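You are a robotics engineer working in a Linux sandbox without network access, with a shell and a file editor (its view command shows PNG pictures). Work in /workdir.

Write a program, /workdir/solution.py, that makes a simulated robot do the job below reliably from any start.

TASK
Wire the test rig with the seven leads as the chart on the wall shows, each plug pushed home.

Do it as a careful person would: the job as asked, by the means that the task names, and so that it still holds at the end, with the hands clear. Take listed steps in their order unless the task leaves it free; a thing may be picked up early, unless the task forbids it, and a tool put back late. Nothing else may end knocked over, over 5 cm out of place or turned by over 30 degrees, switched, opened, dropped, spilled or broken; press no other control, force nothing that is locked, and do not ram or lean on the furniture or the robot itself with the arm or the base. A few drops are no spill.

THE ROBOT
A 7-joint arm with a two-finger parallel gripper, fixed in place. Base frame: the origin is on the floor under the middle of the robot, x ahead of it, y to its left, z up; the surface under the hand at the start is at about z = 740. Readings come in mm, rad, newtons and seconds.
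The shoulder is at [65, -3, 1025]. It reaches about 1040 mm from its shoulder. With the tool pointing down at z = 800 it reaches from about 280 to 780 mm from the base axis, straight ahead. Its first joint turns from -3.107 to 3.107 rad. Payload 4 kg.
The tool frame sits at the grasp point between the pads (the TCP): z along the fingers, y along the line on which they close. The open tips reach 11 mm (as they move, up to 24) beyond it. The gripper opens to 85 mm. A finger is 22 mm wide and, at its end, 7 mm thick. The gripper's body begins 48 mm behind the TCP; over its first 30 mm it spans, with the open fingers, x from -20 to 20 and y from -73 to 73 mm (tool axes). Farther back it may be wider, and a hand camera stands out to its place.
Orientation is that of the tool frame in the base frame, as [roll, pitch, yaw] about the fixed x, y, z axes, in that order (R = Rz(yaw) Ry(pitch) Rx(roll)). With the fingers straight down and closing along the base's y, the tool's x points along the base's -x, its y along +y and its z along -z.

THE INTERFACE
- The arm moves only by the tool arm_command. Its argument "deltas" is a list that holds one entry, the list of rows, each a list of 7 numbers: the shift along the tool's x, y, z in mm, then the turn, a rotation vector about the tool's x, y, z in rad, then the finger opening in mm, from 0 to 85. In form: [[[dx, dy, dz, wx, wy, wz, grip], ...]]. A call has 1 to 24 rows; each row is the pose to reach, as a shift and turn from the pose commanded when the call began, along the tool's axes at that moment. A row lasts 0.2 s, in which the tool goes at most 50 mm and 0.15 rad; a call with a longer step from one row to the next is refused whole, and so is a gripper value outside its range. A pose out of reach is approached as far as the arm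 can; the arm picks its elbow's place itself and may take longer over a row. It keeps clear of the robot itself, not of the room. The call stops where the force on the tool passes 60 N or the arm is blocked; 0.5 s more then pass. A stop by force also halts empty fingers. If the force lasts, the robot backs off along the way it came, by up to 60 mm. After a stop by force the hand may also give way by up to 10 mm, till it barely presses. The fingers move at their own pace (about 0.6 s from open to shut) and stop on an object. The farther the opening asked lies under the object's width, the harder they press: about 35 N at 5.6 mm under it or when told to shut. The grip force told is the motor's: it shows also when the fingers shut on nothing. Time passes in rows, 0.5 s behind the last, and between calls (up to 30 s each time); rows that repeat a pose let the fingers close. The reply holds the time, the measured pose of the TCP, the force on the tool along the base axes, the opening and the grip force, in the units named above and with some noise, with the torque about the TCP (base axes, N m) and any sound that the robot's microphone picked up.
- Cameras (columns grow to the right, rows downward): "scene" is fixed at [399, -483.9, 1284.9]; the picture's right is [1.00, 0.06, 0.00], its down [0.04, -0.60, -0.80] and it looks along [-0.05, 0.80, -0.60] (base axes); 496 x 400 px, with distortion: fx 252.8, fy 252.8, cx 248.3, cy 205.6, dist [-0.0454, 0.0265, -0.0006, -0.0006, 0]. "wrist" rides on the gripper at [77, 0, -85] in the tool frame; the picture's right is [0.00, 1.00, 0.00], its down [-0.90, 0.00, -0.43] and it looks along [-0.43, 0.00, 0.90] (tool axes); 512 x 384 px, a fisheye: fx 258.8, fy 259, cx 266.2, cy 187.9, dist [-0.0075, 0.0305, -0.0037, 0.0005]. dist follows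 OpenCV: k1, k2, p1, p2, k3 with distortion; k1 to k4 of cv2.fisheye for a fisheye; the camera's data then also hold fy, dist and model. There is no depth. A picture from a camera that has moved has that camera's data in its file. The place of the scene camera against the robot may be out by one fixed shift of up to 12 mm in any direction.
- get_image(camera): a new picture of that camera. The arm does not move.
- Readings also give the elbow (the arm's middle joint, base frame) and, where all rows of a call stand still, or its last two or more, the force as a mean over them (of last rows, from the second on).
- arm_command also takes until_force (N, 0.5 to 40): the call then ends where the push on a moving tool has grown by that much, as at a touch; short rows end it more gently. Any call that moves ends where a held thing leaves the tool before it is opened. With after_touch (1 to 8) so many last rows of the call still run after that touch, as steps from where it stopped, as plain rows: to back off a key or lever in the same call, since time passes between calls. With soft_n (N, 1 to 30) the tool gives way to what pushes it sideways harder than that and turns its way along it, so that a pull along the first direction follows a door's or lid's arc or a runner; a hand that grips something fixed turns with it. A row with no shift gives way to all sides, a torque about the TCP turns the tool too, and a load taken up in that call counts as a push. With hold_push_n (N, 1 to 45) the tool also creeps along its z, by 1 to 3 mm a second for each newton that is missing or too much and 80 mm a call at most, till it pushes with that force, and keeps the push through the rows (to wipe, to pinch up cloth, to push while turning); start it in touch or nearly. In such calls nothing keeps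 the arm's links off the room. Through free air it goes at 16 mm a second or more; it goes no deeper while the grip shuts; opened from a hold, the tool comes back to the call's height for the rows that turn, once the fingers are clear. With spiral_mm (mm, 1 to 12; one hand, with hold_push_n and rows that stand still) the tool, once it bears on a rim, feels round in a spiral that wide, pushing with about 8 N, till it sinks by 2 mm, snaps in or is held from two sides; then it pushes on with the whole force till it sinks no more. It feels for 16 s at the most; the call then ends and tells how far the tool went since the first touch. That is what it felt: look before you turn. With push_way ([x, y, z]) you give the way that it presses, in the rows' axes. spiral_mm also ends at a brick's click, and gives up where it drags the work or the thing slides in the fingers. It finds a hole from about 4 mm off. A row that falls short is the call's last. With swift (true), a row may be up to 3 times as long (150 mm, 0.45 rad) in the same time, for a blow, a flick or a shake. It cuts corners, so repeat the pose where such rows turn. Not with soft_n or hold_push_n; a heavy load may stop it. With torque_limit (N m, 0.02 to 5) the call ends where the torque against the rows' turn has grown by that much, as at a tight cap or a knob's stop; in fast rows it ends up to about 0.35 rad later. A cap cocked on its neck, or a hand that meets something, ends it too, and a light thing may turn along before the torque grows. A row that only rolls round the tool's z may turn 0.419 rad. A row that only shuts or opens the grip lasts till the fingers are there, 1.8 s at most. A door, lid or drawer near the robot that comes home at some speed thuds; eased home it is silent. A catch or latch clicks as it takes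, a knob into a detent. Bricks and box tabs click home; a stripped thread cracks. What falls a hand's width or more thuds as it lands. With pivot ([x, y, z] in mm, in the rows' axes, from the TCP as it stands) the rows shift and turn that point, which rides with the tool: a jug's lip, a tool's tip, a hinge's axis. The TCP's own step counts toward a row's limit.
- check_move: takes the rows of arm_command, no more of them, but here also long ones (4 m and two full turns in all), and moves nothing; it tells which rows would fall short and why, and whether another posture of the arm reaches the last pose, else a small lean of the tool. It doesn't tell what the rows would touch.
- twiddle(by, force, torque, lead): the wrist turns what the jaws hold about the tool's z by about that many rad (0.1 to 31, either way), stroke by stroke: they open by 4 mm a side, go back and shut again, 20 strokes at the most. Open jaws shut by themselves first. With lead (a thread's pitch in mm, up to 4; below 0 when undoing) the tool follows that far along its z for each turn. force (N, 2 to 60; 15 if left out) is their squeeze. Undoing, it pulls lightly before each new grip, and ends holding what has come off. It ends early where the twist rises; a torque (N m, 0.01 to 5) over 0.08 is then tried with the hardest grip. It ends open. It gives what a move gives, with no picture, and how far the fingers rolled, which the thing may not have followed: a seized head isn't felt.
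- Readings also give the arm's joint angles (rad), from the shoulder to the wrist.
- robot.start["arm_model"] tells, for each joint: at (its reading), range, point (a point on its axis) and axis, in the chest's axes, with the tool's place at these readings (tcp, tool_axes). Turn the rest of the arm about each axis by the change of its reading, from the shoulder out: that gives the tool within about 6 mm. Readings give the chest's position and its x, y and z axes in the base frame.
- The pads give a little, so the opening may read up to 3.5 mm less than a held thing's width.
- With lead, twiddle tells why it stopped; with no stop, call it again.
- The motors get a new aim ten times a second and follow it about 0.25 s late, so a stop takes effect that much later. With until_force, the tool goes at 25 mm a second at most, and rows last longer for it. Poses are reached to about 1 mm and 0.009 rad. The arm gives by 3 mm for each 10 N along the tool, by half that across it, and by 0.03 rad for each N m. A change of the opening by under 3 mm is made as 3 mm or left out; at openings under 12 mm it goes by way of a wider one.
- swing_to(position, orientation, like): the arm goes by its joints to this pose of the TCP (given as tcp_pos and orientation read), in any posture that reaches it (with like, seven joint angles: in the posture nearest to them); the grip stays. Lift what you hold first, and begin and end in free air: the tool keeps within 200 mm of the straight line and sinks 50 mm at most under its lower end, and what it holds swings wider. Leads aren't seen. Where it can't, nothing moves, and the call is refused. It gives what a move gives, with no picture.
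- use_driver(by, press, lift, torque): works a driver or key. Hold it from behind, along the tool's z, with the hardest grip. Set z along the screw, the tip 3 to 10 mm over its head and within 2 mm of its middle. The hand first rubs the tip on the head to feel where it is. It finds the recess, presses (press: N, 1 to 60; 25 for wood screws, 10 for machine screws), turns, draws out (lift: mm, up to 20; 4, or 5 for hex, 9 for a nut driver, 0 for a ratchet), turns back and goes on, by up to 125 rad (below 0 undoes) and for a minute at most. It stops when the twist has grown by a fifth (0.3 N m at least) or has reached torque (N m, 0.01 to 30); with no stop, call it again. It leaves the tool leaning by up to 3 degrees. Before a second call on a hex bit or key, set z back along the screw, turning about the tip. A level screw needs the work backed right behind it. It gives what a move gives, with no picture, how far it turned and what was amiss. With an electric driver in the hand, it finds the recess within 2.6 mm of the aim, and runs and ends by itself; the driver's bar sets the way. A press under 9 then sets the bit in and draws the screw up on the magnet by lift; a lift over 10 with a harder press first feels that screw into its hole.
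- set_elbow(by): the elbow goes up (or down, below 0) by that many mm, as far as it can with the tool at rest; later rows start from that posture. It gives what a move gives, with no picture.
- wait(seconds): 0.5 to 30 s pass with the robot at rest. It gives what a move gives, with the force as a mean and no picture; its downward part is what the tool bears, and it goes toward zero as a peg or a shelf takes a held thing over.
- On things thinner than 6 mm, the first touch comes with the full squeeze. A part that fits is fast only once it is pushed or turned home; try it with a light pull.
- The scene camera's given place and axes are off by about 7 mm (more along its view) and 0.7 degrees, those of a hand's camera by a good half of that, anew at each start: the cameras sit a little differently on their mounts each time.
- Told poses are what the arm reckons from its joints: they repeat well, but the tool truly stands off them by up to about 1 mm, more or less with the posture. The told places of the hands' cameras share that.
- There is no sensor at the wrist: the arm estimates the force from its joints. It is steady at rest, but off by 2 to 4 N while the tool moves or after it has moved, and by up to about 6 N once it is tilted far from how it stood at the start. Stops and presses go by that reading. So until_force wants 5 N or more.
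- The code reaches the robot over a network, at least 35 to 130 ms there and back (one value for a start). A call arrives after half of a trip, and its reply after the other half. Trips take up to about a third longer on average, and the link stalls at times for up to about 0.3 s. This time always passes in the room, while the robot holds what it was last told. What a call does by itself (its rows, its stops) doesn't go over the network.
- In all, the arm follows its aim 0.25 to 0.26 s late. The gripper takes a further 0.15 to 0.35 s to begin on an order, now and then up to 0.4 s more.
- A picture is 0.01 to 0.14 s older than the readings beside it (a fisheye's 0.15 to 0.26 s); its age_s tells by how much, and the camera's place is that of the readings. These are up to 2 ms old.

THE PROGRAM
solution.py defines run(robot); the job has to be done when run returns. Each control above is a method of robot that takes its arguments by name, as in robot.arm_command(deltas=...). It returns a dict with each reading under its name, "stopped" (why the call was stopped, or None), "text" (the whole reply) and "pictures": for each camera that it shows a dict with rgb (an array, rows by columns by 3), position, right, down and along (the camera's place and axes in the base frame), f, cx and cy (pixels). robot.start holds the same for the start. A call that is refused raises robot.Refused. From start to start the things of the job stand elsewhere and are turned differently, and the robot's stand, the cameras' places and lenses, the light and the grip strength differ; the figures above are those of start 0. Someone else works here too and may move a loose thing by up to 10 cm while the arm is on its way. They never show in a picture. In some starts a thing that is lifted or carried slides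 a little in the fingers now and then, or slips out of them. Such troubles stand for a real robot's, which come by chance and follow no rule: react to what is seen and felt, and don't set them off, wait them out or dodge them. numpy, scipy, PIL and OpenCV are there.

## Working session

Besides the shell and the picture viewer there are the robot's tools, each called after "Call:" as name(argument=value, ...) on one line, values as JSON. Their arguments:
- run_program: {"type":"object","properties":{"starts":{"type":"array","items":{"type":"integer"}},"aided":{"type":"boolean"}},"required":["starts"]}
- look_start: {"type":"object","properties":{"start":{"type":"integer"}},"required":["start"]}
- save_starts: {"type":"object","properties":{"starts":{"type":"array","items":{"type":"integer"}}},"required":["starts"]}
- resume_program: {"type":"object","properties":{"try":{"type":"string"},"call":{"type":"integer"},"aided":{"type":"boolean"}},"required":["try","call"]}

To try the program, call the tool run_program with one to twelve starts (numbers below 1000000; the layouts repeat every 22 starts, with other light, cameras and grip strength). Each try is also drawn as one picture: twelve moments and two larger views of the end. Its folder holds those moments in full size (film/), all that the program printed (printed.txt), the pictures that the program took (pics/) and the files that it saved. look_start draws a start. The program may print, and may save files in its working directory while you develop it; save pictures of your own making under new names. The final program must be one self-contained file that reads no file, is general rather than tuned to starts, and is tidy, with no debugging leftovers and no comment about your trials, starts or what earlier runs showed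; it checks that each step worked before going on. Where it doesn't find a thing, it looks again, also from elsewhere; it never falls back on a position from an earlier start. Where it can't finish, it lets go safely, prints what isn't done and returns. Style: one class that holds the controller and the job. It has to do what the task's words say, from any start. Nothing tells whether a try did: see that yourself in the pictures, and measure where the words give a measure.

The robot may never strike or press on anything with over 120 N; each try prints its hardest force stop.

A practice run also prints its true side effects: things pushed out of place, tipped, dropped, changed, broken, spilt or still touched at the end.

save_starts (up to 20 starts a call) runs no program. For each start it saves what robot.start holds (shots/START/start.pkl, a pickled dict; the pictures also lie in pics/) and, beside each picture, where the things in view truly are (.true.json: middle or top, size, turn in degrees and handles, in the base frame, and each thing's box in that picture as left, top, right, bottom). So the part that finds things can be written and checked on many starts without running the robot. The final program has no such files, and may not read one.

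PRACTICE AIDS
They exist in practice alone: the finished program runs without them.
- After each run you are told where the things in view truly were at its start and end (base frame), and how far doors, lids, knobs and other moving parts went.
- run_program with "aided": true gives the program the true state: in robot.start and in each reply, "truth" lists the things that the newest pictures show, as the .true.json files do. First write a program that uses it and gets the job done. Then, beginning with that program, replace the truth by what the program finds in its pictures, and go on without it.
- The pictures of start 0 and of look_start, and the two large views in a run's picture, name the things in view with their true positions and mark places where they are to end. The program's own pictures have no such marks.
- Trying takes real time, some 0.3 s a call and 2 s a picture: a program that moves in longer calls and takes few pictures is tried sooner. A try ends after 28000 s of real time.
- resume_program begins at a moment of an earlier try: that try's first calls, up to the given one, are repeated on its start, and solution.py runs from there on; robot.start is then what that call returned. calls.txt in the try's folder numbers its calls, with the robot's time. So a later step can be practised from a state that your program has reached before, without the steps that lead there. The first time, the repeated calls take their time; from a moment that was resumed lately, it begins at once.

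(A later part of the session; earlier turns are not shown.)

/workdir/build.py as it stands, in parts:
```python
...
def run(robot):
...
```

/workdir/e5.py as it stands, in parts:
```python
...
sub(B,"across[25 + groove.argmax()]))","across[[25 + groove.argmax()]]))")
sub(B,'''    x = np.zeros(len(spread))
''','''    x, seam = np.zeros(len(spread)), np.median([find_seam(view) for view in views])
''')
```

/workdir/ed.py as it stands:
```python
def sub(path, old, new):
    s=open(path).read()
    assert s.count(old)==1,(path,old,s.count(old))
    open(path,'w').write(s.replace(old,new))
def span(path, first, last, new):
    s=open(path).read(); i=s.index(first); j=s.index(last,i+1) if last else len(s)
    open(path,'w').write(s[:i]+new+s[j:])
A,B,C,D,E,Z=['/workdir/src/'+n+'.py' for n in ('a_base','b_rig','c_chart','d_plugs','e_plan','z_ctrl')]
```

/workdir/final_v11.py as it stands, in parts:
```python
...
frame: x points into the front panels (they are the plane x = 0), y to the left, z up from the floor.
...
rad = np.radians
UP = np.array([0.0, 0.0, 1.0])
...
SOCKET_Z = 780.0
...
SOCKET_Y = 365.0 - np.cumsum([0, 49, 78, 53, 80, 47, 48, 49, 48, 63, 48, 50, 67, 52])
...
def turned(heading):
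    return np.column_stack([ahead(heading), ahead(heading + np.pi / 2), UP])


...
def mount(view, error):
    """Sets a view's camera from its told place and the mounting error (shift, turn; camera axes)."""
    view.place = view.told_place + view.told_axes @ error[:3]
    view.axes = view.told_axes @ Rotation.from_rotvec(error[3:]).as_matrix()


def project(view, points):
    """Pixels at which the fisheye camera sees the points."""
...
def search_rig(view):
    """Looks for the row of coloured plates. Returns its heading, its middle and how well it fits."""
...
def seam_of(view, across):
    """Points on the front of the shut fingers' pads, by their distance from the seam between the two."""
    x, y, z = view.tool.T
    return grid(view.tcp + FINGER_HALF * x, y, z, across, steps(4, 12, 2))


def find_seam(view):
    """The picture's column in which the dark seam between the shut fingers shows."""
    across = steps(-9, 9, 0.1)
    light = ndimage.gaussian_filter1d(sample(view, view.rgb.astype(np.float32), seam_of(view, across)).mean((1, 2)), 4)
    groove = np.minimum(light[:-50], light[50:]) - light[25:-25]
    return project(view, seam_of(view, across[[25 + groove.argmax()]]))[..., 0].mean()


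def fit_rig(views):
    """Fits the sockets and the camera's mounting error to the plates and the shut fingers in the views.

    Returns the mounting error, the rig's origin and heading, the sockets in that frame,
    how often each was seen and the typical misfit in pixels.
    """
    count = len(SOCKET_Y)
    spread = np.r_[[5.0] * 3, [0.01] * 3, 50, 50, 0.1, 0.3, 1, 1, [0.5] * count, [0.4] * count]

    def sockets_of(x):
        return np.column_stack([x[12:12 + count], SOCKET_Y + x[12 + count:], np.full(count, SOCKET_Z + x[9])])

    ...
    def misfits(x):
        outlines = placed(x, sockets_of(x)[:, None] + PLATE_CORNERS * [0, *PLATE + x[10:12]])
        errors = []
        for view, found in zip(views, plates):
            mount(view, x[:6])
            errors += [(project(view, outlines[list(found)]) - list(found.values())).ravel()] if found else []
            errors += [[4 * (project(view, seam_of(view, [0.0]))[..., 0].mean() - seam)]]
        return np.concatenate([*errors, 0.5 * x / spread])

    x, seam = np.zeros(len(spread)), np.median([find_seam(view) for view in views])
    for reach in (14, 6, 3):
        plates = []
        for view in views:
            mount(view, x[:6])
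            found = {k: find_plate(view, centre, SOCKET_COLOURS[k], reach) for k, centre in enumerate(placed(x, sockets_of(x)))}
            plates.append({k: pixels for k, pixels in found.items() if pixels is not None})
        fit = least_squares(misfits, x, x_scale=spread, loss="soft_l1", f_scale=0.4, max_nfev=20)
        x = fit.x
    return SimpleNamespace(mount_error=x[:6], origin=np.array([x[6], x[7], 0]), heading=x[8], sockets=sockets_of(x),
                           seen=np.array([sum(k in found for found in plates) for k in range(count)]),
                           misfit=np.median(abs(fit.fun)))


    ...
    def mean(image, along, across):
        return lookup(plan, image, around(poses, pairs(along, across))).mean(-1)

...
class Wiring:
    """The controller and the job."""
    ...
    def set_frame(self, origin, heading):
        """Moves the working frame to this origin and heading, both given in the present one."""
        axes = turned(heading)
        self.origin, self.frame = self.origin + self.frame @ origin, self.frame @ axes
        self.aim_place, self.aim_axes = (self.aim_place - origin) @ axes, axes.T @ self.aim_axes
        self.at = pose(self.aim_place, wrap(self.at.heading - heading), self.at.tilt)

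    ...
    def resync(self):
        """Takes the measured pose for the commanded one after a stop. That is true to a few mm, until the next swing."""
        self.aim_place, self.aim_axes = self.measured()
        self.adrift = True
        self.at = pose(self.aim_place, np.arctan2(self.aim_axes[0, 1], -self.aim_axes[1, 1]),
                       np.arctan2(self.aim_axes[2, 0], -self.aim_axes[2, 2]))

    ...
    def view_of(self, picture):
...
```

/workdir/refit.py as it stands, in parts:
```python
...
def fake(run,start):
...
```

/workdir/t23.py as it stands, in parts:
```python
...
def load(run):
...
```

View /workdir/v/a.png

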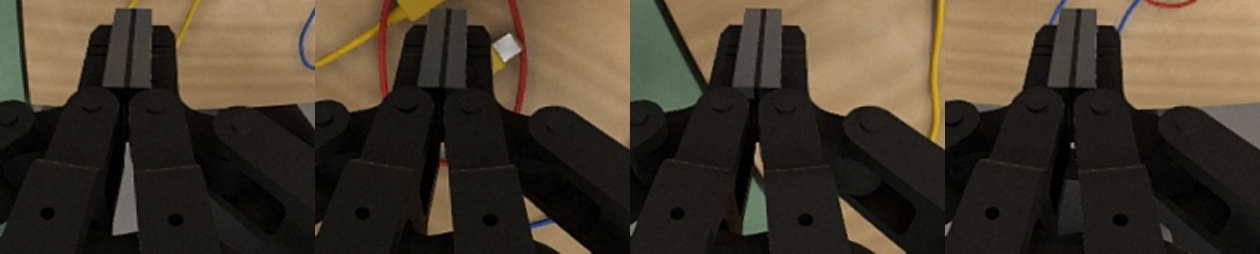

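```bash
cd /workdir && cat > e1.py <<'E'
from ed import *
sub(B,'''            errors += [[4 * (project(view, seam_of(view, [0.0]))[..., 0].mean() - seam)]]
''','''            errors += [[4 * (project(view, seam_of(view, [0.0]))[..., 0].mean() - seam)]] if seam else []
''')
sub(B,'''    x, seam = np.zeros(len(spread)), np.median([find_seam(view) for view in views])
    for reach in (14, 6, 3):
''','''    x = np.zeros(len(spread))
    for reach in (18, 9, 6, 3):
''')
sub(B,'''        fit = least_squares(misfits''','''        seam = np.median([find_seam(view) for view in views]) if reach < 9 else None
        fit = least_squares(misfits''')
sub(B,'''    Returns the mounting error, the rig's''','''    The fingers count only once the plates have told where in the picture to look for them.
    Returns the mounting error, the rig's''')
E
python3 e1.py && python3 build.py >/dev/null; python3 build.py final; cat > t7.py <<'E'
import glob,pickle,copy,sys,os
from refit import *
import final_v11 as old
from multiprocessing import Pool
def job(run):
    s,P=fake(run,0); w=Wiring(SimpleNamespace(start=s)); w.resync()
    def view(k): w.reading=P[k][0]; return w.view_of(P[k][1])
    heading,middle,score=search_rig(view(1)); w.set_frame(middle-SOCKET_Z*UP,heading)
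    V=[view(k) for k in range(2,14)]; res=[]
    for f in (old.fit_rig,fit_rig):
        for v in V: mount(v,np.zeros(6))
        r=f(V); o=w.origin+w.frame@r.origin; h=heading+r.heading; H=np.round(h/rad(45))*rad(45)
        S=(o+r.sockets@turned(h).T)@turned(H); e=(S-np.c_[np.full(14,585.),SOCKET_Y-63,np.full(14,780)]+25)%50-25
        res.append(dict(misfit=r.misfit,seen=(r.seen>1).sum(),e=e,mount=r.mount_error,seam=np.median([find_seam(v) for v in V])-project(V[0],seam_of(V[0],[0.]))[...,0].mean()))
    return run[5:],res
if __name__=='__main__':
    runs=sorted(glob.glob('runs/02[356]_*')+glob.glob('runs/03[25]_*')+glob.glob('runs/040_*'))
    with Pool(2) as p: R=p.map(job,runs)
    pickle.dump(R,open('fits.pkl','wb'))
E
OMP_NUM_THREADS=1 OPENBLAS_NUM_THREADS=1 timeout 570 python3 t7.py; python3 - <<'E'
import pickle,numpy as np
R=pickle.load(open('/workdir/fits.pkl','rb')); np.set_printoptions(precision=2,suppress=True,linewidth=170)
print(len(R))
for k in (0,1):
    print('misfit',np.sort([r[k]['misfit'] for _,r in R])[[0,len(R)//2,-5,-4,-3,-2,-1]],'seen',np.sort([r[k]['seen'] for _,r in R])[:6])
    print(' worst |e| xyz',np.sort([abs(r[k]['e']).max(0) for _,r in R],0)[[len(R)//2,-3,-2,-1]].tolist().__repr__() if 0 else np.sort([abs(r[k]['e']).max(0) for _,r in R],0)[[len(R)//2,-3,-2,-1]].round(1).tolist())
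for n,r in R:
    if abs(r[0]['e']-r[1]['e']).max()>0.6 or r[1]['misfit']>0.3: print(n,[(round(a['misfit'],2),int(a['seen']),a['e'].mean(0).round(1).tolist(),abs(a['e']).max().round(1)) for a in r],r[1]['mount'])
E
```

```text
69
misfit [0.1  0.18 0.32 0.33 0.36 0.38 0.56] seen [11 12 12 12 12 12]
 worst |e| xyz [[0.8, 0.8, 0.1], [1.8, 2.1, 1.4], [3.8, 2.1, 1.9], [4.2, 6.9, 3.7]]
misfit [0.12 0.17 0.28 0.33 0.33 0.36 0.36] seen [12 12 12 12 12 12]
 worst |e| xyz [[0.9, 0.7, 0.1], [1.8, 1.8, 0.7], [1.9, 2.0, 3.4], [4.1, 2.1, 4.9]]
023_start128 [(np.float64(0.33), 13, [-1.1, 1.0, 0.1], np.float64(1.7)), (np.float64(0.33), 13, [-1.0, 0.9, 0.3], np.float64(1.6))] [ 1.74 -6.69 -2.38  0.   -0.    0.  ]
023_start129 [(np.float64(0.22), 13, [-1.6, 1.0, 0.1], np.float64(1.8)), (np.float64(0.2), 14, [-1.6, 1.0, 0.1], np.float64(1.9))] [ -0.95  -0.23 -10.68   0.     0.     0.01]
025_start133 [(np.float64(0.24), 14, [-0.2, -0.4, -1.4], np.float64(1.4)), (np.float64(0.18), 13, [-0.2, -0.6, -0.3], np.float64(1.1))] [-4.7   5.62  2.82 -0.01  0.    0.01]
025_start141 [(np.float64(0.1), 11, [0.0, 0.0, -0.1], np.float64(0.3)), (np.float64(0.12), 12, [0.1, 0.0, -0.1], np.float64(0.8))] [-1.18 -3.5  -6.38  0.   -0.   -0.  ]
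025_start143 [(np.float64(0.14), 13, [-0.3, 0.5, 0.0], np.float64(0.7)), (np.float64(0.12), 12, [-0.3, 0.6, 0.0], np.float64(0.7))] [ 0.33  8.1  -4.31 -0.01 -0.   -0.  ]
025_start147 [(np.float64(0.22), 14, [-0.8, -1.1, -1.9], np.float64(1.9)), (np.float64(0.2), 14, [-0.7, -1.3, -0.3], np.float64(1.5))] [-6.3   3.96 -9.06 -0.    0.    0.01]
026_start145 [(np.float64(0.36), 14, [-0.3, 1.0, 0.1], np.float64(2.1)), (np.float64(0.36), 14, [-0.3, 1.0, 0.0], np.float64(2.0))] [-0.73 -1.   -1.61 -0.   -0.    0.  ]
026_start150 [(np.float64(0.32), 13, [2.8, 0.9, -0.0], np.float64(4.2)), (np.float64(0.33), 13, [2.7, 1.0, -0.0], np.float64(4.1))] [-1.54  1.21 -6.48 -0.   -0.    0.01]
026_start152 [(np.float64(0.16), 12, [-0.4, 0.2, 0.0], np.float64(0.6)), (np.float64(0.17), 12, [-0.3, 0.2, 0.0], np.float64(0.6))] [ 1.76  1.99  4.53 -0.    0.    0.01]
026_start153 [(np.float64(0.14), 13, [0.7, 1.0, -0.1], np.float64(1.3)), (np.float64(0.15), 14, [0.7, 0.9, -0.0], np.float64(1.5))] [-3.6   0.56  4.29 -0.01 -0.    0.  ]
032_start155 [(np.float64(0.14), 13, [-0.1, 0.9, -0.1], np.float64(1.4)), (np.float64(0.16), 13, [-0.1, 0.9, -0.1], np.float64(1.4))] [-0.46 -1.52 -0.9  -0.    0.    0.  ]
032_start162 [(np.float64(0.18), 13, [-0.4, 0.6, 0.1], np.float64(0.8)), (np.float64(0.18), 13, [-0.5, 0.6, 0.1], np.float64(0.8))] [ 1.15 -0.24 -6.3  -0.    0.01  0.01]
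032_start165 [(np.float64(0.23), 12, [-0.6, 0.2, 0.1], np.float64(1.1)), (np.float64(0.23), 12, [-0.5, 0.2, 0.1], np.float64(1.0))] [ 0.92  0.47 -6.8  -0.01  0.01  0.  ]
032_start171 [(np.float64(0.22), 14, [0.4, 0.5, 0.0], np.float64(1.2)), (np.float64(0.21), 14, [0.3, 0.3, 0.0], np.float64(0.9))] [ 0.12 -1.88  0.22  0.01  0.01 -0.  ]
035_start166 [(np.float64(0.14), 13, [0.1, 0.0, -0.1], np.float64(0.8)), (np.float64(0.16), 14, [0.1, 0.0, -0.1], np.float64(0.9))] [-1.85  6.09  2.   -0.   -0.   -0.01]
035_start169 [(np.float64(0.17), 13, [0.3, 0.4, -0.0], np.float64(1.1)), (np.float64(0.17), 13, [0.3, 0.4, -0.0], np.float64(1.2))] [-2.3  -0.17  3.01  0.    0.01  0.01]
035_start170 [(np.float64(0.21), 14, [0.0, 0.8, 0.0], np.float64(1.1)), (np.float64(0.2), 14, [0.1, 0.7, -0.0], np.float64(1.1))] [ 2.46 -2.14  2.03 -0.    0.    0.  ]
035_start173 [(np.float64(0.16), 13, [-0.9, 0.5, 0.1], np.float64(1.2)), (np.float64(0.16), 14, [-0.8, 0.6, 0.1], np.float64(1.2))] [ 0.19 -0.24 -1.15  0.    0.   -0.  ]
035_start182 [(np.float64(0.38), 13, [0.4, 0.8, 3.7], np.float64(3.7)), (np.float64(0.36), 13, [0.3, 0.7, 3.4], np.float64(3.4))] [ 3.55 -3.25 -1.15 -0.    0.    0.01]
035_start193 [(np.float64(0.16), 13, [-1.4, 0.1, 0.1], np.float64(1.7)), (np.float64(0.16), 13, [-1.5, 0.2, 0.1], np.float64(1.7))] [-0.4  -2.68  0.88  0.    0.    0.  ]
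040_start183 [(np.float64(0.56), 14, [2.3, 5.6, 0.2], np.float64(6.9)), (np.float64(0.17), 12, [0.0, 0.0, 4.9], np.float64(4.9))] [ 7.07 -2.8  -0.16 -0.01  0.01 -0.01]
040_start215 [(np.float64(0.27), 13, [-0.4, 0.1, -0.0], np.float64(0.8)), (np.float64(0.28), 14, [-0.5, -0.1, 0.0], np.float64(1.0))] [-4.96  1.6  -1.55 -0.    0.01 -0.  ]
```

```bash
cd /workdir && ls && cat src/b_rig.py && cat t7.py
```

```text
__pycache__
a1.txt
brief.py
build.py
cal2.pkl
calls.py
closeviews.py
dev.py
e1.py
e2.py
e3.py
e4.py
e5.py
e6.py
e7.py
ed.py
ends.py
ends2.py
ends3.py
exp1.py
final_v10.py
final_v11.py
final_v7.py
final_v8.py
final_v9.py
fits.pkl
geo.py
held.py
hist.py
init.pkl
insp.pkl
insp.py
kin.py
lint.py
main.py
mont.py
odd.py
off.py
pics
pics.py
probe.py
pushes.py
refit.py
runs
shots
solution.py
src
src_v1
src_v10
src_v11
src_v2
src_v3
src_v4
src_v5
src_v6
src_v7
src_v8
src_v9
start0
t1.py
t10.py
t11.py
t12.py
t13.py
t14.py
t149.py
t15.py
t16.py
t17.py
t18.py
t19.py
t2.py
t20.py
t21.py
t22.py
t23.py
t24.py
t25.py
t26.py
t27.py
t28.py
t29.py
t3.py
t30.py
t31.py
t32.py
t33.py
t34.py
t35.py
t36.py
t37.py
t38.py
t39.py
t4.py
t40.py
t41.py
t42.py
t43.py
t44.py
t45.py
t46.py
t47.py
t48.py
t49.py
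t5.py
t50.py
t51.py
t52.py
t53.py
t54.py
t55.py
t56.py
t6.py
t7.py
t8.py
t9.py
truth.py
v
v10.pkl
# ---------------------------------------------------------------- finding the rig

def search_rig(view):
    """Looks for the row of coloured plates. Returns its heading, its middle and how well it fits."""
    a, b, _ = np.moveaxis(chroma(view.rgb), -1, 0)
    layers = {"red": ramp(a, 0.32, 0.52), "yellow": ramp(b, 0.45, 0.65) * ramp(a, -0.15, 0.05),
              "blue": ramp(b, -0.08, -0.28) * ramp(a, 0.05, -0.15), "green": ramp(a, -0.08, -0.28) * ramp(b, 0.1, 0.3)}
    cell = 5.0
    span = steps(-1000, 1000, cell)
    points = grid(SOCKET_Z * UP, ahead(0), ahead(np.pi / 2), span, span)
    plan = sample(view, np.stack(list(layers.values()), -1), points)
    plan = cv2.GaussianBlur(plan, (0, 0), 1.2)
    best = (0.0, np.zeros(3), 0.0)
    for heading in rad(np.arange(-180, 180, 1.0)):
        places = grid(SOCKET_Z * UP, ahead(heading), ahead(heading + np.pi / 2), steps(400, 850, cell), steps(-850, 850, cell))
        cells = ((places - span[0]) / cell).astype(np.float32)
        row = cv2.remap(plan, cells[..., 1], cells[..., 0], cv2.INTER_LINEAR)
        spots = np.sqrt(np.maximum(row - np.maximum(np.roll(row, 5, 1), np.roll(row, -5, 1)), 0) + 0.02) - np.sqrt(0.02)
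        score = sum(np.roll(spots[..., list(layers).index(colour)], -round(y / cell), 1)
                    for colour, y in zip(SOCKET_COLOURS, SOCKET_Y) if colour in layers)
        if score.max() > best[2]:
            best = (heading, places.reshape(-1, 3)[score.argmax()], score.max())
    return best


def find_plate(view, centre, colour, reach):
    """Pixels of the four corners of the plate that is within `reach` of `centre`, or None."""
    sight = centre - view.place
    if sight[0] < 0.4 * np.linalg.norm(sight) or np.linalg.norm(sight) > 400:
        return None
    if not in_sight(view, centre + PLATE_CORNERS[None] * [0, *PLATE + 2 * reach]).all():
        return None
    cell = 0.5
    across, up = (steps(-half - reach - 6, half + reach + 6, cell) for half in PLATE / 2)
    rgb = sample(view, view.rgb.astype(np.float32), grid(centre, ahead(np.pi / 2), UP, across, up))
    strength = tint(rgb, colour)
    size = np.round(PLATE / cell).astype(int)
    contrast = ndimage.uniform_filter(strength, size) - ndimage.uniform_filter(strength, size + 8)
    contrast[(abs(across) > reach)[:, None] | (abs(up) > reach)] = -1
    middle = np.unravel_index(contrast.argmax(), contrast.shape)
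    if contrast.max() < 0.03:
        return None
    smooth = cv2.GaussianBlur(rgb, (0, 0), 1.0)
    edges = []
    for axis, places in enumerate((across, up)):
        band = np.arange(-size[1 - axis] // 2 + 6, size[1 - axis] // 2 - 5) + middle[1 - axis]
        slope = np.linalg.norm(np.gradient(smooth.take(band, 1 - axis).mean(1 - axis), axis=0), axis=1)
        for side in (-1, 1):
            first = middle[axis] + side * size[axis] // 2 - 5
            peak = first + slope[first:first + 11].argmax()
            before, at, after = slope[peak - 1:peak + 2]
            edges.append(places[peak] + cell * np.clip((after - before) / (4 * at - 2 * before - 2 * after + 1e-9), -1, 1))
    if abs(np.diff(edges)[::2] - PLATE).max() > 3:
        return None
    return project(view, centre + np.array([[0, y, z] for y in edges[:2] for z in edges[2:]]))


def seam_of(view, across):
    """Points on the front of the shut fingers' pads, by their distance from the seam between the two."""
    x, y, z = view.tool.T
    return grid(view.tcp + FINGER_HALF * x, y, z, across, steps(4, 12, 2))


def find_seam(view):
    """The picture's column in which the dark seam between the shut fingers shows."""
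    across = steps(-9, 9, 0.1)
    light = ndimage.gaussian_filter1d(sample(view, view.rgb.astype(np.float32), seam_of(view, across)).mean((1, 2)), 4)
    groove = np.minimum(light[:-50], light[50:]) - light[25:-25]
    return project(view, seam_of(view, across[[25 + groove.argmax()]]))[..., 0].mean()


def fit_rig(views):
    """Fits the sockets and the camera's mounting error to the plates and the shut fingers in the views.

    The fingers count only once the plates have told where in the picture to look for them.
    Returns the mounting error, the rig's origin and heading, the sockets in that frame,
    how often each was seen and the typical misfit in pixels.
    """
    count = len(SOCKET_Y)
    spread = np.r_[[5.0] * 3, [0.01] * 3, 50, 50, 0.1, 0.3, 1, 1, [0.5] * count, [0.4] * count]

    def sockets_of(x):
        return np.column_stack([x[12:12 + count], SOCKET_Y + x[12 + count:], np.full(count, SOCKET_Z + x[9])])

    def placed(x, points):
        return points @ turned(x[8]).T + [x[6], x[7], 0]

    def misfits(x):
        outlines = placed(x, sockets_of(x)[:, None] + PLATE_CORNERS * [0, *PLATE + x[10:12]])
        errors = []
        for view, found in zip(views, plates):
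            mount(view, x[:6])
            errors += [(project(view, outlines[list(found)]) - list(found.values())).ravel()] if found else []
            errors += [[4 * (project(view, seam_of(view, [0.0]))[..., 0].mean() - seam)]] if seam else []
        return np.concatenate([*errors, 0.5 * x / spread])

    x = np.zeros(len(spread))
    for reach in (18, 9, 6, 3):
        plates = []
        for view in views:
            mount(view, x[:6])
            found = {k: find_plate(view, centre, SOCKET_COLOURS[k], reach) for k, centre in enumerate(placed(x, sockets_of(x)))}
            plates.append({k: pixels for k, pixels in found.items() if pixels is not None})
        seam = np.median([find_seam(view) for view in views]) if reach < 9 else None
        fit = least_squares(misfits, x, x_scale=spread, loss="soft_l1", f_scale=0.4, max_nfev=20)
        x = fit.x
    return SimpleNamespace(mount_error=x[:6], origin=np.array([x[6], x[7], 0]), heading=x[8], sockets=sockets_of(x),
                           seen=np.array([sum(k in found for found in plates) for k in range(count)]),
                           misfit=np.median(abs(fit.fun)))


import glob,pickle,copy,sys,os
from refit import *
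import final_v11 as old
from multiprocessing import Pool
def job(run):
    s,P=fake(run,0); w=Wiring(SimpleNamespace(start=s)); w.resync()
    def view(k): w.reading=P[k][0]; return w.view_of(P[k][1])
    heading,middle,score=search_rig(view(1)); w.set_frame(middle-SOCKET_Z*UP,heading)
    V=[view(k) for k in range(2,14)]; res=[]
    for f in (old.fit_rig,fit_rig):
        for v in V: mount(v,np.zeros(6))
        r=f(V); o=w.origin+w.frame@r.origin; h=heading+r.heading; H=np.round(h/rad(45))*rad(45)
        S=(o+r.sockets@turned(h).T)@turned(H); e=(S-np.c_[np.full(14,585.),SOCKET_Y-63,np.full(14,780)]+25)%50-25
        res.append(dict(misfit=r.misfit,seen=(r.seen>1).sum(),e=e,mount=r.mount_error,seam=np.median([find_seam(v) for v in V])-project(V[0],seam_of(V[0],[0.]))[...,0].mean()))
    return run[5:],res
if __name__=='__main__':
    runs=sorted(glob.glob('runs/02[356]_*')+glob.glob('runs/03[25]_*')+glob.glob('runs/040_*'))
    with Pool(2) as p: R=p.map(job,runs)
    pickle.dump(R,open('fits.pkl','wb'))
```

```bash
cd /workdir && cat src/z_ctrl.py
```

```text
class Wiring:
    """The controller and the job."""

    def __init__(self, robot):
        self.robot = robot
        self.reading = robot.start
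        self.origin, self.frame = np.zeros(3), np.eye(3)
        self.mount_error = np.zeros(6)
        self.opening = 85.0
        self.heard = ""
        self.at = None
        self.aim_place, self.aim_axes = self.measured()
        self.adrift = False
        self.sockets, self.links = None, []
        self.seated = set()
        self.loose = []
        self.phantoms = []
        self.pinched = []
        self.expected = {}
        self.held = None
        self.tries = np.zeros(len(SOCKET_Y))
        self.balks = np.zeros(len(SOCKET_Y), int)

    # ------------------------------------------------------------ moving and looking

    def measured(self):
        """Place and axes of the tool in the working frame."""
        axes = Rotation.from_euler("xyz", self.reading["orientation"]).as_matrix()
        return (np.array(self.reading["tcp_pos"]) - self.origin) @ self.frame, self.frame.T @ axes

    def force(self):
        return np.array(self.reading.get("mean force", self.reading["contact_force"])) @ self.frame

    def set_frame(self, origin, heading):
        """Moves the working frame to this origin and heading, both given in the present one."""
        axes = turned(heading)
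        self.origin, self.frame = self.origin + self.frame @ origin, self.frame @ axes
        self.aim_place, self.aim_axes = (self.aim_place - origin) @ axes, axes.T @ self.aim_axes
        self.at = pose(self.aim_place, wrap(self.at.heading - heading), self.at.tilt)

    def in_base(self, target):
        return self.origin + self.frame @ target.place, self.frame @ hand_axes(target.heading, target.tilt)

    def possible(self, targets, opening):
        """Whether the arm reaches all these poses, with room for the hand."""
        for target in targets:
            place, axes = self.in_base(target)
            reach = np.linalg.norm(place - WRIST_BEHIND * axes[:, 2] - SHOULDER)
            if not 255 < reach < 715 or abs(target.heading) > rad(105) or clearance(target, opening, self.seated) < 2.5:
                return False
        return True

    def swing(self, target):
        """Goes by the joints to a pose in free air, with the elbow up and the wrist untwisted."""
        place, axes = self.in_base(target)
        self.reading = self.robot.swing_to(position=place.tolist(), like=posture(place, axes).tolist(),
                                           orientation=Rotation.from_matrix(axes).as_euler("xyz").tolist())
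        self.at, self.aim_place, self.aim_axes = target, target.place, hand_axes(target.heading, target.tilt)
        self.adrift = False

    def rows(self, path):
        """A path of poses and finger openings in the form that the robot takes."""
        return [[[*((point.place - self.aim_place) @ self.aim_axes).tolist(),
                  *Rotation.from_matrix(self.aim_axes.T @ hand_axes(point.heading, point.tilt)).as_rotvec().tolist(),
                  float(width)] for point, width in path]]

    def move(self, *targets, opening=None, step=48.0, rest=0, **options):
        """Goes through the poses in straight lines. Returns False if it was stopped or fell short.

        If there are rows of rest at the end, the fingers move only then.
        """
        path = [point for start, end in zip((self.at, *targets), targets) for point in between(start, end, step)]
        openings = [self.opening if opening is None or rest else opening] * len(path)
        self.opening = self.opening if opening is None else opening
        path = list(zip(path, openings)) + [(path[-1], self.opening)] * rest
        for first in range(0, len(path), 24):
            part = path[first:first + 24]
            self.reading = self.robot.arm_command(deltas=self.rows(part), **options)
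            self.heard += "".join(line for line in self.reading["text"].split("\n") if line.startswith("heard"))
            if self.reading["stopped"] or "out of reach" in self.reading["text"]:
                self.resync()
                self.say("halted", self.at.place.round(), self.reading["stopped"], [l for l in self.reading["text"].split("\n") if "reach" in l])
                return False
            self.at = part[-1][0]
            self.aim_place, self.aim_axes = self.at.place, hand_axes(self.at.heading, self.at.tilt)
        return True

    def resync(self):
        """Takes the measured pose for the commanded one after a stop. That is true to a few mm, until the next swing."""
        self.aim_place, self.aim_axes = self.measured()
        self.adrift = True
        self.at = pose(self.aim_place, np.arctan2(self.aim_axes[0, 1], -self.aim_axes[1, 1]),
                       np.arctan2(self.aim_axes[2, 0], -self.aim_axes[2, 2]))

    def route(self, target, opening=0):
        """Poses that lead to a pose through free air, by a way that keeps the hand off the devices."""
        back = [[shifted(end, [min(0, x - end.place[0]), 0, 0]) for end in (self.at, target)] for x in (-110, -170)]
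        over = [shifted(end, max(0, 960 - end.place[2]) * UP) for end in (self.at, target)]
        for stops in ([], *back, over):
            points = [point for start, end in zip((self.at, *stops), (*stops, target)) for point in between(start, end, 20)]
            gaps = [clearance(point, max(self.opening, opening)) for point in (self.at, *points)]
            if min(gaps) >= min(12, gaps[0] - 0.5, gaps[-1] - 0.5):
                break
        return [*stops, target]

    def travel(self, target, opening=None, **options):
        """Takes the empty hand to a pose. If the arm falls short, it is untwisted high above the table and tries again."""
        opening = self.opening if opening is None else opening
        arrived = self.move(*self.route(target, opening), opening=opening, **options)
        if not arrived and not self.reading["stopped"]:
            self.overlook(np.clip(target.place[1], -270, 270))
            arrived = self.move(*self.route(target, opening), opening=opening, **options)
        if not arrived:
            raise RuntimeError(self.reading["stopped"] or "a pose was out of reach")

    def view_of(self, picture):
        left, _, right = np.linalg.svd(np.column_stack([picture["right"], picture["down"], picture["along"]]))
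        tcp, tool = self.measured()
        view = SimpleNamespace(
            rgb=picture["rgb"], focal=np.array([picture["f"], picture["fy"]]), dist=list(picture["dist"]),
            centre=np.array([picture["cx"], picture["cy"]]), tcp=tcp, tool=tool, opening=self.reading["width"],
            told_place=(np.array(picture["position"]) - self.origin) @ self.frame, told_axes=self.frame.T @ left @ right)
        mount(view, self.mount_error)
        view.clear = unhidden(view, self.seated)
        return view

    def look(self, target=None, opening=None):
        """Goes to the pose, if any, comes to rest and takes a picture with the hand's camera."""
        if target:
            self.travel(target, opening, rest=2)
        return self.view_of(self.robot.get_image(camera="wrist")["pictures"]["wrist"])

    def climb(self):
        """Takes the empty hand up by a way that the arm can go from a twisted posture, if there is one."""
        x, y, _ = self.at.place
        for aside, tilt in pairs((0, -120, 120, -200, 200), (self.at.tilt, 0.0)):
            top = pose([min(x, -90), y + aside, FREE_Z], self.at.heading, tilt)
            path = between(self.at, top, 48)
            room = min(clearance(point, self.opening) for point in path) >= min(12, clearance(self.at, self.opening))
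            if room and "every row" in self.robot.check_move(deltas=self.rows(pairs(path, [self.opening])))["text"]:
                self.say("climb", aside, round(np.degrees(tilt)))
                self.slip_away(top)
                return

    def overlook(self, y, x=-160.0):
        """Takes a picture from high above the table. There a swing untwists the arm and sets its aim right, if need be."""
        targets = [camera_pose([x + shift, y, 1085], 0, rad(20)) for shift in (0, -40, 40, -80)]
        target = next((target for target in targets if self.possible([target], 0)), targets[0])
        if not self.move(*self.route(target), opening=0, rest=2):
            struck = "force" in str(self.reading["stopped"])
            if not struck and self.at.place[2] < 940:
                self.climb()
            if struck or self.at.place[2] < 860:
                raise RuntimeError("the way up was barred")
        twist = self.reading["joint angles"] - posture(*self.in_base(target))
        if self.adrift or max(abs(twist[[0, 2]]).max() / 1.5, abs(twist[4:]).max()) > 0.6:
            for shift in ([0, 0, 0], [60, 0, 80], [0, 120, 40], [0, -120, 40]):
                with suppress(self.robot.Refused):
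                    self.swing(shifted(target, shift))
                    self.move(target, rest=1)
                    break
        return self.look()

    def say(self, *words):
        print(f"{self.reading['time']:.0f}", *words)

    # ------------------------------------------------------------ getting to know the rig

    def measure_rig(self, azimuth):
        """Looks for the rig in this direction, measures its sockets and calibrates the hand's camera on them."""
        self.origin, self.frame = np.zeros(3), np.eye(3)
        self.swing(camera_pose(430 * ahead(azimuth) + 1110 * UP, azimuth, rad(25)))
        heading, middle, score = search_rig(self.look())
        if score < 3:
            return
        self.set_frame(middle - SOCKET_Z * UP, heading)
        views = []
        for y in (290, 100, -100, -290):
            views.append(self.overlook(y))
            with suppress(RuntimeError):
                views += [self.look(camera_pose([0, y, 965] - 125 * ahead(yaw), yaw, rad(30))) for yaw in rad([28, -28])]
        rig = fit_rig(views)
        self.say("rig", rig.mount_error[:3].round(1), rig.seen, round(rig.misfit, 2))
        if (rig.seen > 1).sum() >= 11 and rig.misfit < 0.8:
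            self.set_frame(rig.origin, rig.heading)
            self.mount_error, self.sockets = rig.mount_error, rig.sockets
        self.overlook(0)

    def find_rig(self):
        """Measures the rig, looking first where the first picture suggests it."""
        middle = search_rig(self.view_of(self.reading["pictures"]["wrist"]))[1]
        towards = np.arctan2(middle[1], middle[0])
        for azimuth in (towards, towards + 0.4, towards - 0.4, 0.0, 0.8, -0.8, 1.6, -1.6):
            with suppress(RuntimeError, self.robot.Refused):
                self.measure_rig(azimuth)
            if self.sockets is not None:
                return
        raise RuntimeError("the rig was not found")

    def find_links(self):
        """Reads from the chart which sockets belong together."""
        for place in ((-30, 0, 1150), (-10, 60, 1180), (-10, -60, 1180), (10, 0, 1150), (0, 150, 1150), (0, -150, 1150)):
            with suppress(RuntimeError):
                self.links = read_chart(self.look(camera_pose(place, 0, rad(68))))
            if self.links:
                return
        raise RuntimeError("the chart could not be read")

    # ------------------------------------------------------------ choosing what to do next

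    def partner(self, socket):
        return next(sum(link) - socket for link in self.links if socket in link)

    def open_sockets(self, colour):
        return [k for k, own in enumerate(SOCKET_COLOURS) if own == colour and k not in self.seated]

    def survey(self, colours):
        """Finds the loose plugs of these colours: where they were last seen, else from more places.

        Returns the views, and whether they show more loose plugs than there should be.
        """
        stations = [(y, -160) for y in np.copysign(1, self.at.place[1]) * np.array([270, 0, -270])]
        known = [plug.spot[1] for plug in self.loose if plug.colour in colours]
        first = [(y, x) for y, x in stations if not known or min(abs(y - np.array(known))) <= 140]
        others = [station for station in stations if station not in first] + [(-370, -120), (-135, -220), (135, -220), (370, -120)]
        wanted = {colour: len(self.open_sockets(colour)) for colour in colours}
        views, found = [], []
        for y, x in first + others:
            views.append(self.overlook(y, x))
            found = distinct(found + [plug for plug in find_plugs(views[-1], colours)
                                      if plug.score > 0.8 and not any(same_plug(plug, phantom) for phantom in self.phantoms)])
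            plugs = [plug for colour in colours for plug in [p for p in found if p.colour == colour][:wanted[colour]]]
            if len(views) >= len(first) and sum(plug.score > SURE for plug in plugs) == sum(wanted.values()):
                break
        self.loose = plugs + [plug for plug in self.loose if plug.colour not in colours]
        self.say("survey", len(views), " ".join("%s(%d,%d,%d,%.1f)" % (p.colour[:3], *p.spot, np.degrees(p.heading), p.score) for p in plugs))
        return views, sum(plug.score > 1.15 for plug in found) > sum(plug.score > 1.15 for plug in plugs)

    def ends(self, colour):
        """The loose plugs of a colour, the sockets that wait for a begun lead, and where all those leads' ends are."""
        plugs = [plug for plug in self.loose if plug.colour == colour]
        begun = [k for k in self.open_sockets(colour) if self.partner(k) in self.seated]
        return plugs, begun, [where(plug) for plug in plugs] + [np.array([-BODY / 2, SOCKET_Y[self.partner(k)], 0]) for k in begun]

    def leads(self, views, colour):
        """The unfinished leads of a colour, each as a list of its loose ends: a plug and the socket for it.

        Which ends belong together is told by their cables, and by where the plugs lay before.
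        """
        plugs, begun, ends = self.ends(colour)
        free = self.open_sockets(colour)
        if len(plugs) < len(free):
            return []
        costs = join_costs(cable_evidence(views, colour, bool(begun)), ends) if len(ends) > 2 else np.zeros((2, 2))
        options = []
        for joined in pairings(list(range(len(ends)))):
            if any(i >= len(plugs) for i, _ in joined):
                continue
            leads = [[(plugs[i], begun[j - len(plugs)])] for i, j in joined if j >= len(plugs)]
            whole = sorted(([plugs[i], plugs[j]] for i, j in joined if j < len(plugs)), key=lambda lead: -lead[0].spot[1] - lead[1].spot[1])
            for (first, second), link in zip(whole, [link for link in self.links if set(link) <= set(free)]):
                left = ahead(first.heading + np.pi / 2) + ahead(second.heading + np.pi / 2)
                leads.append(list(zip((first, second) if (first.spot - second.spot) @ left[:2] > 0 else (second, first), link)))
            strayed = sum(min(np.linalg.norm(plug.spot - self.expected.get(socket, plug.spot)), 100)
< truncated lines 265-348 >
...self.at.place
            slack = shifted(self.at, way * min(1, 40 / (np.linalg.norm(way) + 1e-9)))
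            forward = np.clip(-90 - slack.place[0], 0, 45) * ahead(0)
            place = np.maximum(slack.place + forward + 15 * side * ahead(slack.heading + np.pi / 2), [-np.inf, -np.inf, 785])
            options = [pose(place, slack.heading, tilt) for tilt in (rad(-5), slack.tilt)]
            loose = next((option for option in options if self.possible([option], self.opening)), None)
            self.move(loose or slack, until_force=limit + 5)
            target = shifted(target, forward) if loose else target
            self.say("shed", self.at.place.round(), round(np.degrees(self.at.tilt)), self.force().round())

    def let_go(self, opening):
        """Opens the fingers and takes them beyond the reach of the leads. Returns a view from on the way."""
        self.move(self.at, opening=opening, rest=3)
        self.held = None
        self.slip_away(drawn_back(self.at, 75))
        view = self.look()
        x, y, z = self.at.place
        self.slip_away(pose([np.clip(x - 70, -200, -140), y, max(z, FREE_Z)], self.at.heading, min(self.at.tilt, rad(20))))
        return view

    def pick(self, plug, grip):
        """Grips the plug and lifts it out from under any cables. Returns False, with the hand empty and clear, if that fails."""
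        width, height, _ = PLUGS[plug.colour]
        target = grip_pose(plug, grip.tilt, grip.back, grip.aside)
        if self.reach_down(target, grip.opening, detour(plug, grip)) and abs(self.pinch() - width) < 0.9:
            place, axes = self.measured()
            front = np.append(around(where(plug), [(BODY / 2, 0)])[0], TABLE_Z + height / 2)
            self.held = SimpleNamespace(plug=plug, tilt=grip.tilt, front=(front - place) @ axes * [1, 0, 1])
            self.say("gripped", self.reading["width"], self.reading["finger_force"], self.held.front.round(1))
            if grip.entry: self.look()  # DEV
            back = turned(plug.heading)[:, :2] @ np.subtract(grip.entry or (0, 0), (DRAW, 0))
            self.move(shifted(self.at, back + 6 * UP), shifted(self.at, back + 60 * UP), until_force=15)
            return True
        self.say("missed", self.reading["width"])
        self.look()  # DEV
        self.let_go(min(grip.opening, self.reading["width"] + 14))
        return False

    def put_back(self):
        """Lays the held plug down where it came from."""
        plug = self.held.plug
        width, height, _ = PLUGS[plug.colour]
        front = np.append(around(where(plug), [(BODY / 2 - DRAW, 0)])[0], TABLE_Z + height / 2 + 0.5)
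        target = self.holding(front, plug.heading)
        if self.at.place[0] > -75:
            self.move(shifted(self.at, [-25, 0, 20]), until_force=20)
        self.move(*self.route(shifted(target, 60 * UP)), until_force=20)
        self.move(shifted(self.at, (target.place[2] - self.at.place[2]) * UP), until_force=6)
        self.let_go(width + 10)

    def tug(self, plug):
        """Pinches the plug's cable and draws the plug out to a free place."""
        behind = plug.spot - 60 * ahead(plug.heading)[:2]
        plug.view = self.overlook(np.clip(behind[1], -370, 370), np.clip(behind[0], -220, -90))
        seen = self.find_again(plug, plug.view) if plug.score else plug
        self.phantoms = [] if seen else [*self.phantoms, plug]
        if not seen: self.say("not there")  # DEV
        if not seen and plug.score < SURE:
            return
        plug = seen or plug
        plan = surroundings(plug, self.seated)
        for (*spot, along), tilt in pairs(pinches(plan, self.pinched), rad([5, 20, 35])):
            heading = along if abs(along) < rad(100) else wrap(along + np.pi)
            target = fingertip_pose(spot + FINGER_HALF * ahead(heading)[:2], heading, tilt, 1.3)
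            back = -draw_length(plug, len(self.pinched)) * ahead(along)
            goal = free_place(plug, plan, np.array(spot), back[:2])
            turn = np.clip(np.clip(plug.heading, -0.8, 0.8) - plug.heading, -rad(90) - heading, rad(90) - heading)
            lever = np.append(plug.spot, 0) - target.place * [1, 1, 0]
            final = pose(np.append(goal, target.place[2] + 3) - turned(turn) @ lever, heading + turn, tilt)
            if self.possible([drawn_back(end, distance) for end in (target, final) for distance in (0, 25, 75)], 18):
                break
        else:
            raise RuntimeError(f"there is no way to get at a {plug.colour} plug")
        self.say("tug", plug.spot.round(), "pinch", np.round([*spot, np.degrees(along), np.degrees(tilt)]), "goal", goal.round())
        self.pinched.append(spot)
        self.travel(drawn_back(target, 75), 16, rest=1)
        self.look()  # DEV
        if self.reach_down(target, 16) and 0.3 < self.pinch() < 9:
            self.say("pinched", self.reading["width"])
            if not self.move(shifted(target, back + 4 * UP), shifted(target, back + 20 * UP), shifted(final, 17 * UP), until_force=10):
                slack = (target.place - self.at.place) * [1, 1, 0]
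                self.move(shifted(self.at, slack * min(1, 25 / (np.linalg.norm(slack) + 1e-9))), step=20)
            self.move(shifted(self.at, (final.place[2] - self.at.place[2]) * UP), until_force=8)
        self.let_go(18)

    def push(self, socket, pitch, offset):
        """Pushes the held plug at the socket, harder step by step. Returns whether it snapped home.

        The wrist sags and nods under the load, so the aim allows for both and gives way to what is felt from the side.
        A tip that stays outside isn't pushed hard: the plug would turn in the fingers and kink its cable.
        """
        tip = PLUGS[self.held.plug.colour][2]
        mouth = self.sockets[socket] + [-tip, *offset]
        self.move(self.holding(mouth - [6, 0, 0], 0, pitch), step=10, rest=2)
        mouth = mouth + (mouth - self.held_front()) * [0, 1, 1]
        idle, self.heard = self.force(), ""
        depth, give = 0.0, np.zeros(3)
        for travel in np.arange(6.5, tip + 34, 4):
            snapped = "snap" in self.heard
            strain = max(0, travel - max(depth, tip - 4.5))
            going = self.move(self.holding(mouth + give + [travel, 0, SAG * strain], 0, pitch + NOD * strain), step=4, rest=2)
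            depth, load = self.held_front()[0] - mouth[0], idle - self.force()
            give -= load * [0, 0.2, 0.15]
            self.say("  push", (round(np.degrees(pitch)), *offset), travel, round(depth, 1), load.round(), self.reading["width"], self.heard)
            on_course = min(tip - 5.8, 0.4 * (load[0] - 14.5)) + 10 * abs(pitch) < depth < tip + 2
            if snapped or not going or not on_course or load[0] > (21 if "snap" in self.heard else 46):
                break
        if "snap" in self.heard:
            self.move(self.holding(mouth + [depth, 0, 0], 0, pitch), step=8)
            return True
        self.move(self.holding(mouth - [12, 0, 0], 0, pitch), step=10)
        if depth > tip + 2:
            raise RuntimeError("a plug gave way in the fingers")
        return False

    def plug_in(self, socket):
        """Carries the held plug to its socket and pushes it home; lays it back if it won't go in."""
        width, _, tip = PLUGS[self.held.plug.colour]
        before = self.holding(self.sockets[socket] + [-tip - 25, 0, 20], 0)
        arrived = self.move(*self.route(before), until_force=min(15 + 5 * self.tries[socket], 35))
        self.look()  # DEV
        for degrees, *offset in OFFERS[:4 + 2 * self.balks[socket]] if arrived else ():
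            if self.reading["width"] < width - 2:
                raise RuntimeError("a plug slipped out of the fingers")
            home = self.holding(self.sockets[socket] + [0, *offset], 0, rad(degrees))
            if degrees and not self.possible([home, drawn_back(home, 75)], width + 10):
                continue
            if self.push(socket, rad(degrees), offset):
                self.seated.add(socket)
                self.loose = [other for other in self.loose if not same_plug(other, self.held.plug)]
                self.phantoms, self.pinched = [], []
                out = standoff(self.let_go(width + 10), socket)
                self.say("out", socket, round(out, 1))
                if abs(out) > 3.5:
                    self.press(socket, out)
                return
        self.balks[socket] += 1
        self.put_back()

    def homes(self, socket):
        """The poses, from upright to flat, in which the hand has room to hold a plug that is home in this socket."""
        plug = SimpleNamespace(spot=self.sockets[socket, :2] - [BODY / 2, 0], heading=0.0)
        homes = [shifted(grip_pose(plug, tilt), (SOCKET_Z - TABLE_Z - 6) * UP) for tilt in rad([15, 25, 35, 45])]
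        opening = PLUGS[SOCKET_COLOURS[socket]][0] + 10
        return [home for home in homes if self.possible([shifted(home, [2, 0, 0]), drawn_back(home, 75)], opening)]

    def grip_for(self, plug, socket):
        """The best grip for which the hand has room, or None. A flat hand pushes best, an upright one needs least room."""
        plan = surroundings(plug, self.seated)
        liked = rad(45 if self.balks[socket] % 2 else 35)
        options = [grip for home in self.homes(socket) for grip in grips(plug, home.tilt, plan)]
        for grip in sorted(options, key=lambda grip: grip.cost + abs(grip.tilt - liked) + 0.4 * np.isclose(grip.tilt, rad(25))):
            target = grip_pose(plug, grip.tilt, grip.back, grip.aside)
            lifted, first = shifted(target, 30 * UP - DRAW * ahead(plug.heading)), detour(plug, grip)[:1]
            way = [drawn_back(end, distance) for end in first or [target] for distance in (0, 15, 30, 55)]
            if self.possible([target, lifted], grip.opening) and self.possible(way, 0 if first else grip.opening):
                return grip
        return None

    def serve(self, plug, socket):
        """Brings a plug to its socket, or else draws it to where it is easier to take."""
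        opening = PLUGS[plug.colour][0] + 14
        stations = [drawn_back(grip_pose(plug, tilt), 70) for tilt in rad([20, 35, 45])]
        station = next((station for station in stations if self.possible([station], opening)), None)
        self.say("== socket", socket, plug.colour, "tilt", station and round(np.degrees(station.tilt)))
        within_reach = station and (self.tries[socket] > 2 or not overhung(plug, self.seated))
        seen = within_reach and self.find_again(plug, self.look(station, opening))
        grip = seen and self.grip_for(seen, socket)
        if seen: self.say("plug", seen.spot.round(1), round(np.degrees(seen.heading)), grip and [round(float(v), 2) for k, v in vars(grip).items() if k != 'entry'])  # DEV
        if grip and grip.entry: self.say('entry', grip.entry)  # DEV
        if grip and grip.blocked < 1.2 + 0.6 * self.tries[socket] and self.pick(seen, grip):
            self.plug_in(socket)
        else:
            self.tug(seen or plug)

    # ------------------------------------------------------------ checking the work

    def press(self, socket, out):
        """Feels for a plug that stands `out` from its socket and presses it home. Strikes it off if it isn't there."""
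        width, _, tip = PLUGS[SOCKET_COLOURS[socket]]
        target = shifted(self.homes(socket)[0], [-np.clip(out, 0, tip) if np.isfinite(out) else 0, 0, 0])
        self.say("press", socket, round(out, 1))
        self.travel(drawn_back(target, 75), width + 14, rest=1)
        if self.reach_down(target, width + 14) and abs(self.pinch() - width) < 1.5:
            self.move(shifted(self.at, (tip + 25) * np.array([1, 0, SAG])), until_force=22)
        else:
            self.seated.discard(socket)
        self.let_go(width + 10)

    def inspect(self, tolerance=2.0):
        """Looks at the seated plugs from above, and presses and returns those that stand out more than the others."""
        outs = {}
        stations = np.copysign(1, self.at.place[1]) * steps(320, -320, -128) - 15
        for y in stations:
            sockets = [socket for socket in self.seated if stations[abs(stations - SOCKET_Y[socket]).argmin()] == y]
            if sockets:
                view = self.look(camera_pose([-35, y, 990], 0, rad(20)))
                outs.update((socket, standoff(view, socket)) for socket in sockets)
        usual = np.clip(np.median([0, *outs.values()]), -0.8, 0.8)
        self.say("outs", round(usual, 1), " ".join("%d:%.1f" % (k, outs[k] - usual) for k in sorted(outs)))
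        proud = [socket for socket, out in outs.items() if not -3.5 < out - usual < tolerance]
        for socket in proud:
            self.press(socket, outs[socket] - usual)
        return set(proud)

    def settle(self):
        """Presses home the plugs that cables have worked loose. Returns whether all are still in their sockets."""
        for tolerance in (0.8, 1.1, 1.5, 2.0):
            if not self.inspect(tolerance):
                break
        return len(self.seated) == len(SOCKET_Y)

    # ------------------------------------------------------------ the job

    def recover(self):
        """Lays down what the hand holds, if anything, and draws it up and away."""
        if self.held and self.reading["width"] > 8:
            self.put_back()
        elif self.at.place[2] < 930:
            self.let_go(np.clip(self.reading["width"] + 10, 20, 85))
        self.held = None
        self.move(shifted(self.at, [min(0, -150 - self.at.place[0]), 0, max(0, 980 - self.at.place[2])]), step=30)

    def wire(self):
        """Seats plug after plug, until all are found home or the patience is used up."""
        shaken = False
        for _ in range(90):
            try:
                if shaken:
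                    shaken = False
                    self.overlook(np.clip(self.at.place[1], -270, 270))
                    self.inspect()
                elif len(self.seated) < len(SOCKET_Y):
                    plug, socket = self.next_end()
                    try:
                        self.serve(plug, socket)
                    finally:
                        self.tries[socket] += 1
                elif self.settle():
                    break
            except (RuntimeError, self.robot.Refused) as error:
                print(f"Setback: {error}")
                shaken = True
                self.recover()
        self.recover()

    def work(self):
        try:
            self.find_rig()
            self.find_links()
            self.wire()
            for y in np.copysign(1, self.at.place[1]) * np.array([270, 0, -270]):  # DEV
                self.overlook(y)  # DEV
        except (RuntimeError, self.robot.Refused) as error:
            print(f"Stopped: {error}")
        undone = [name for socket, name in enumerate(SOCKET_NAMES) if socket not in self.seated]
        print(f"Not plugged in: {', '.join(undone)}" if undone else "All seven leads are plugged in.")


def run(robot):
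    Wiring(robot).work()
```

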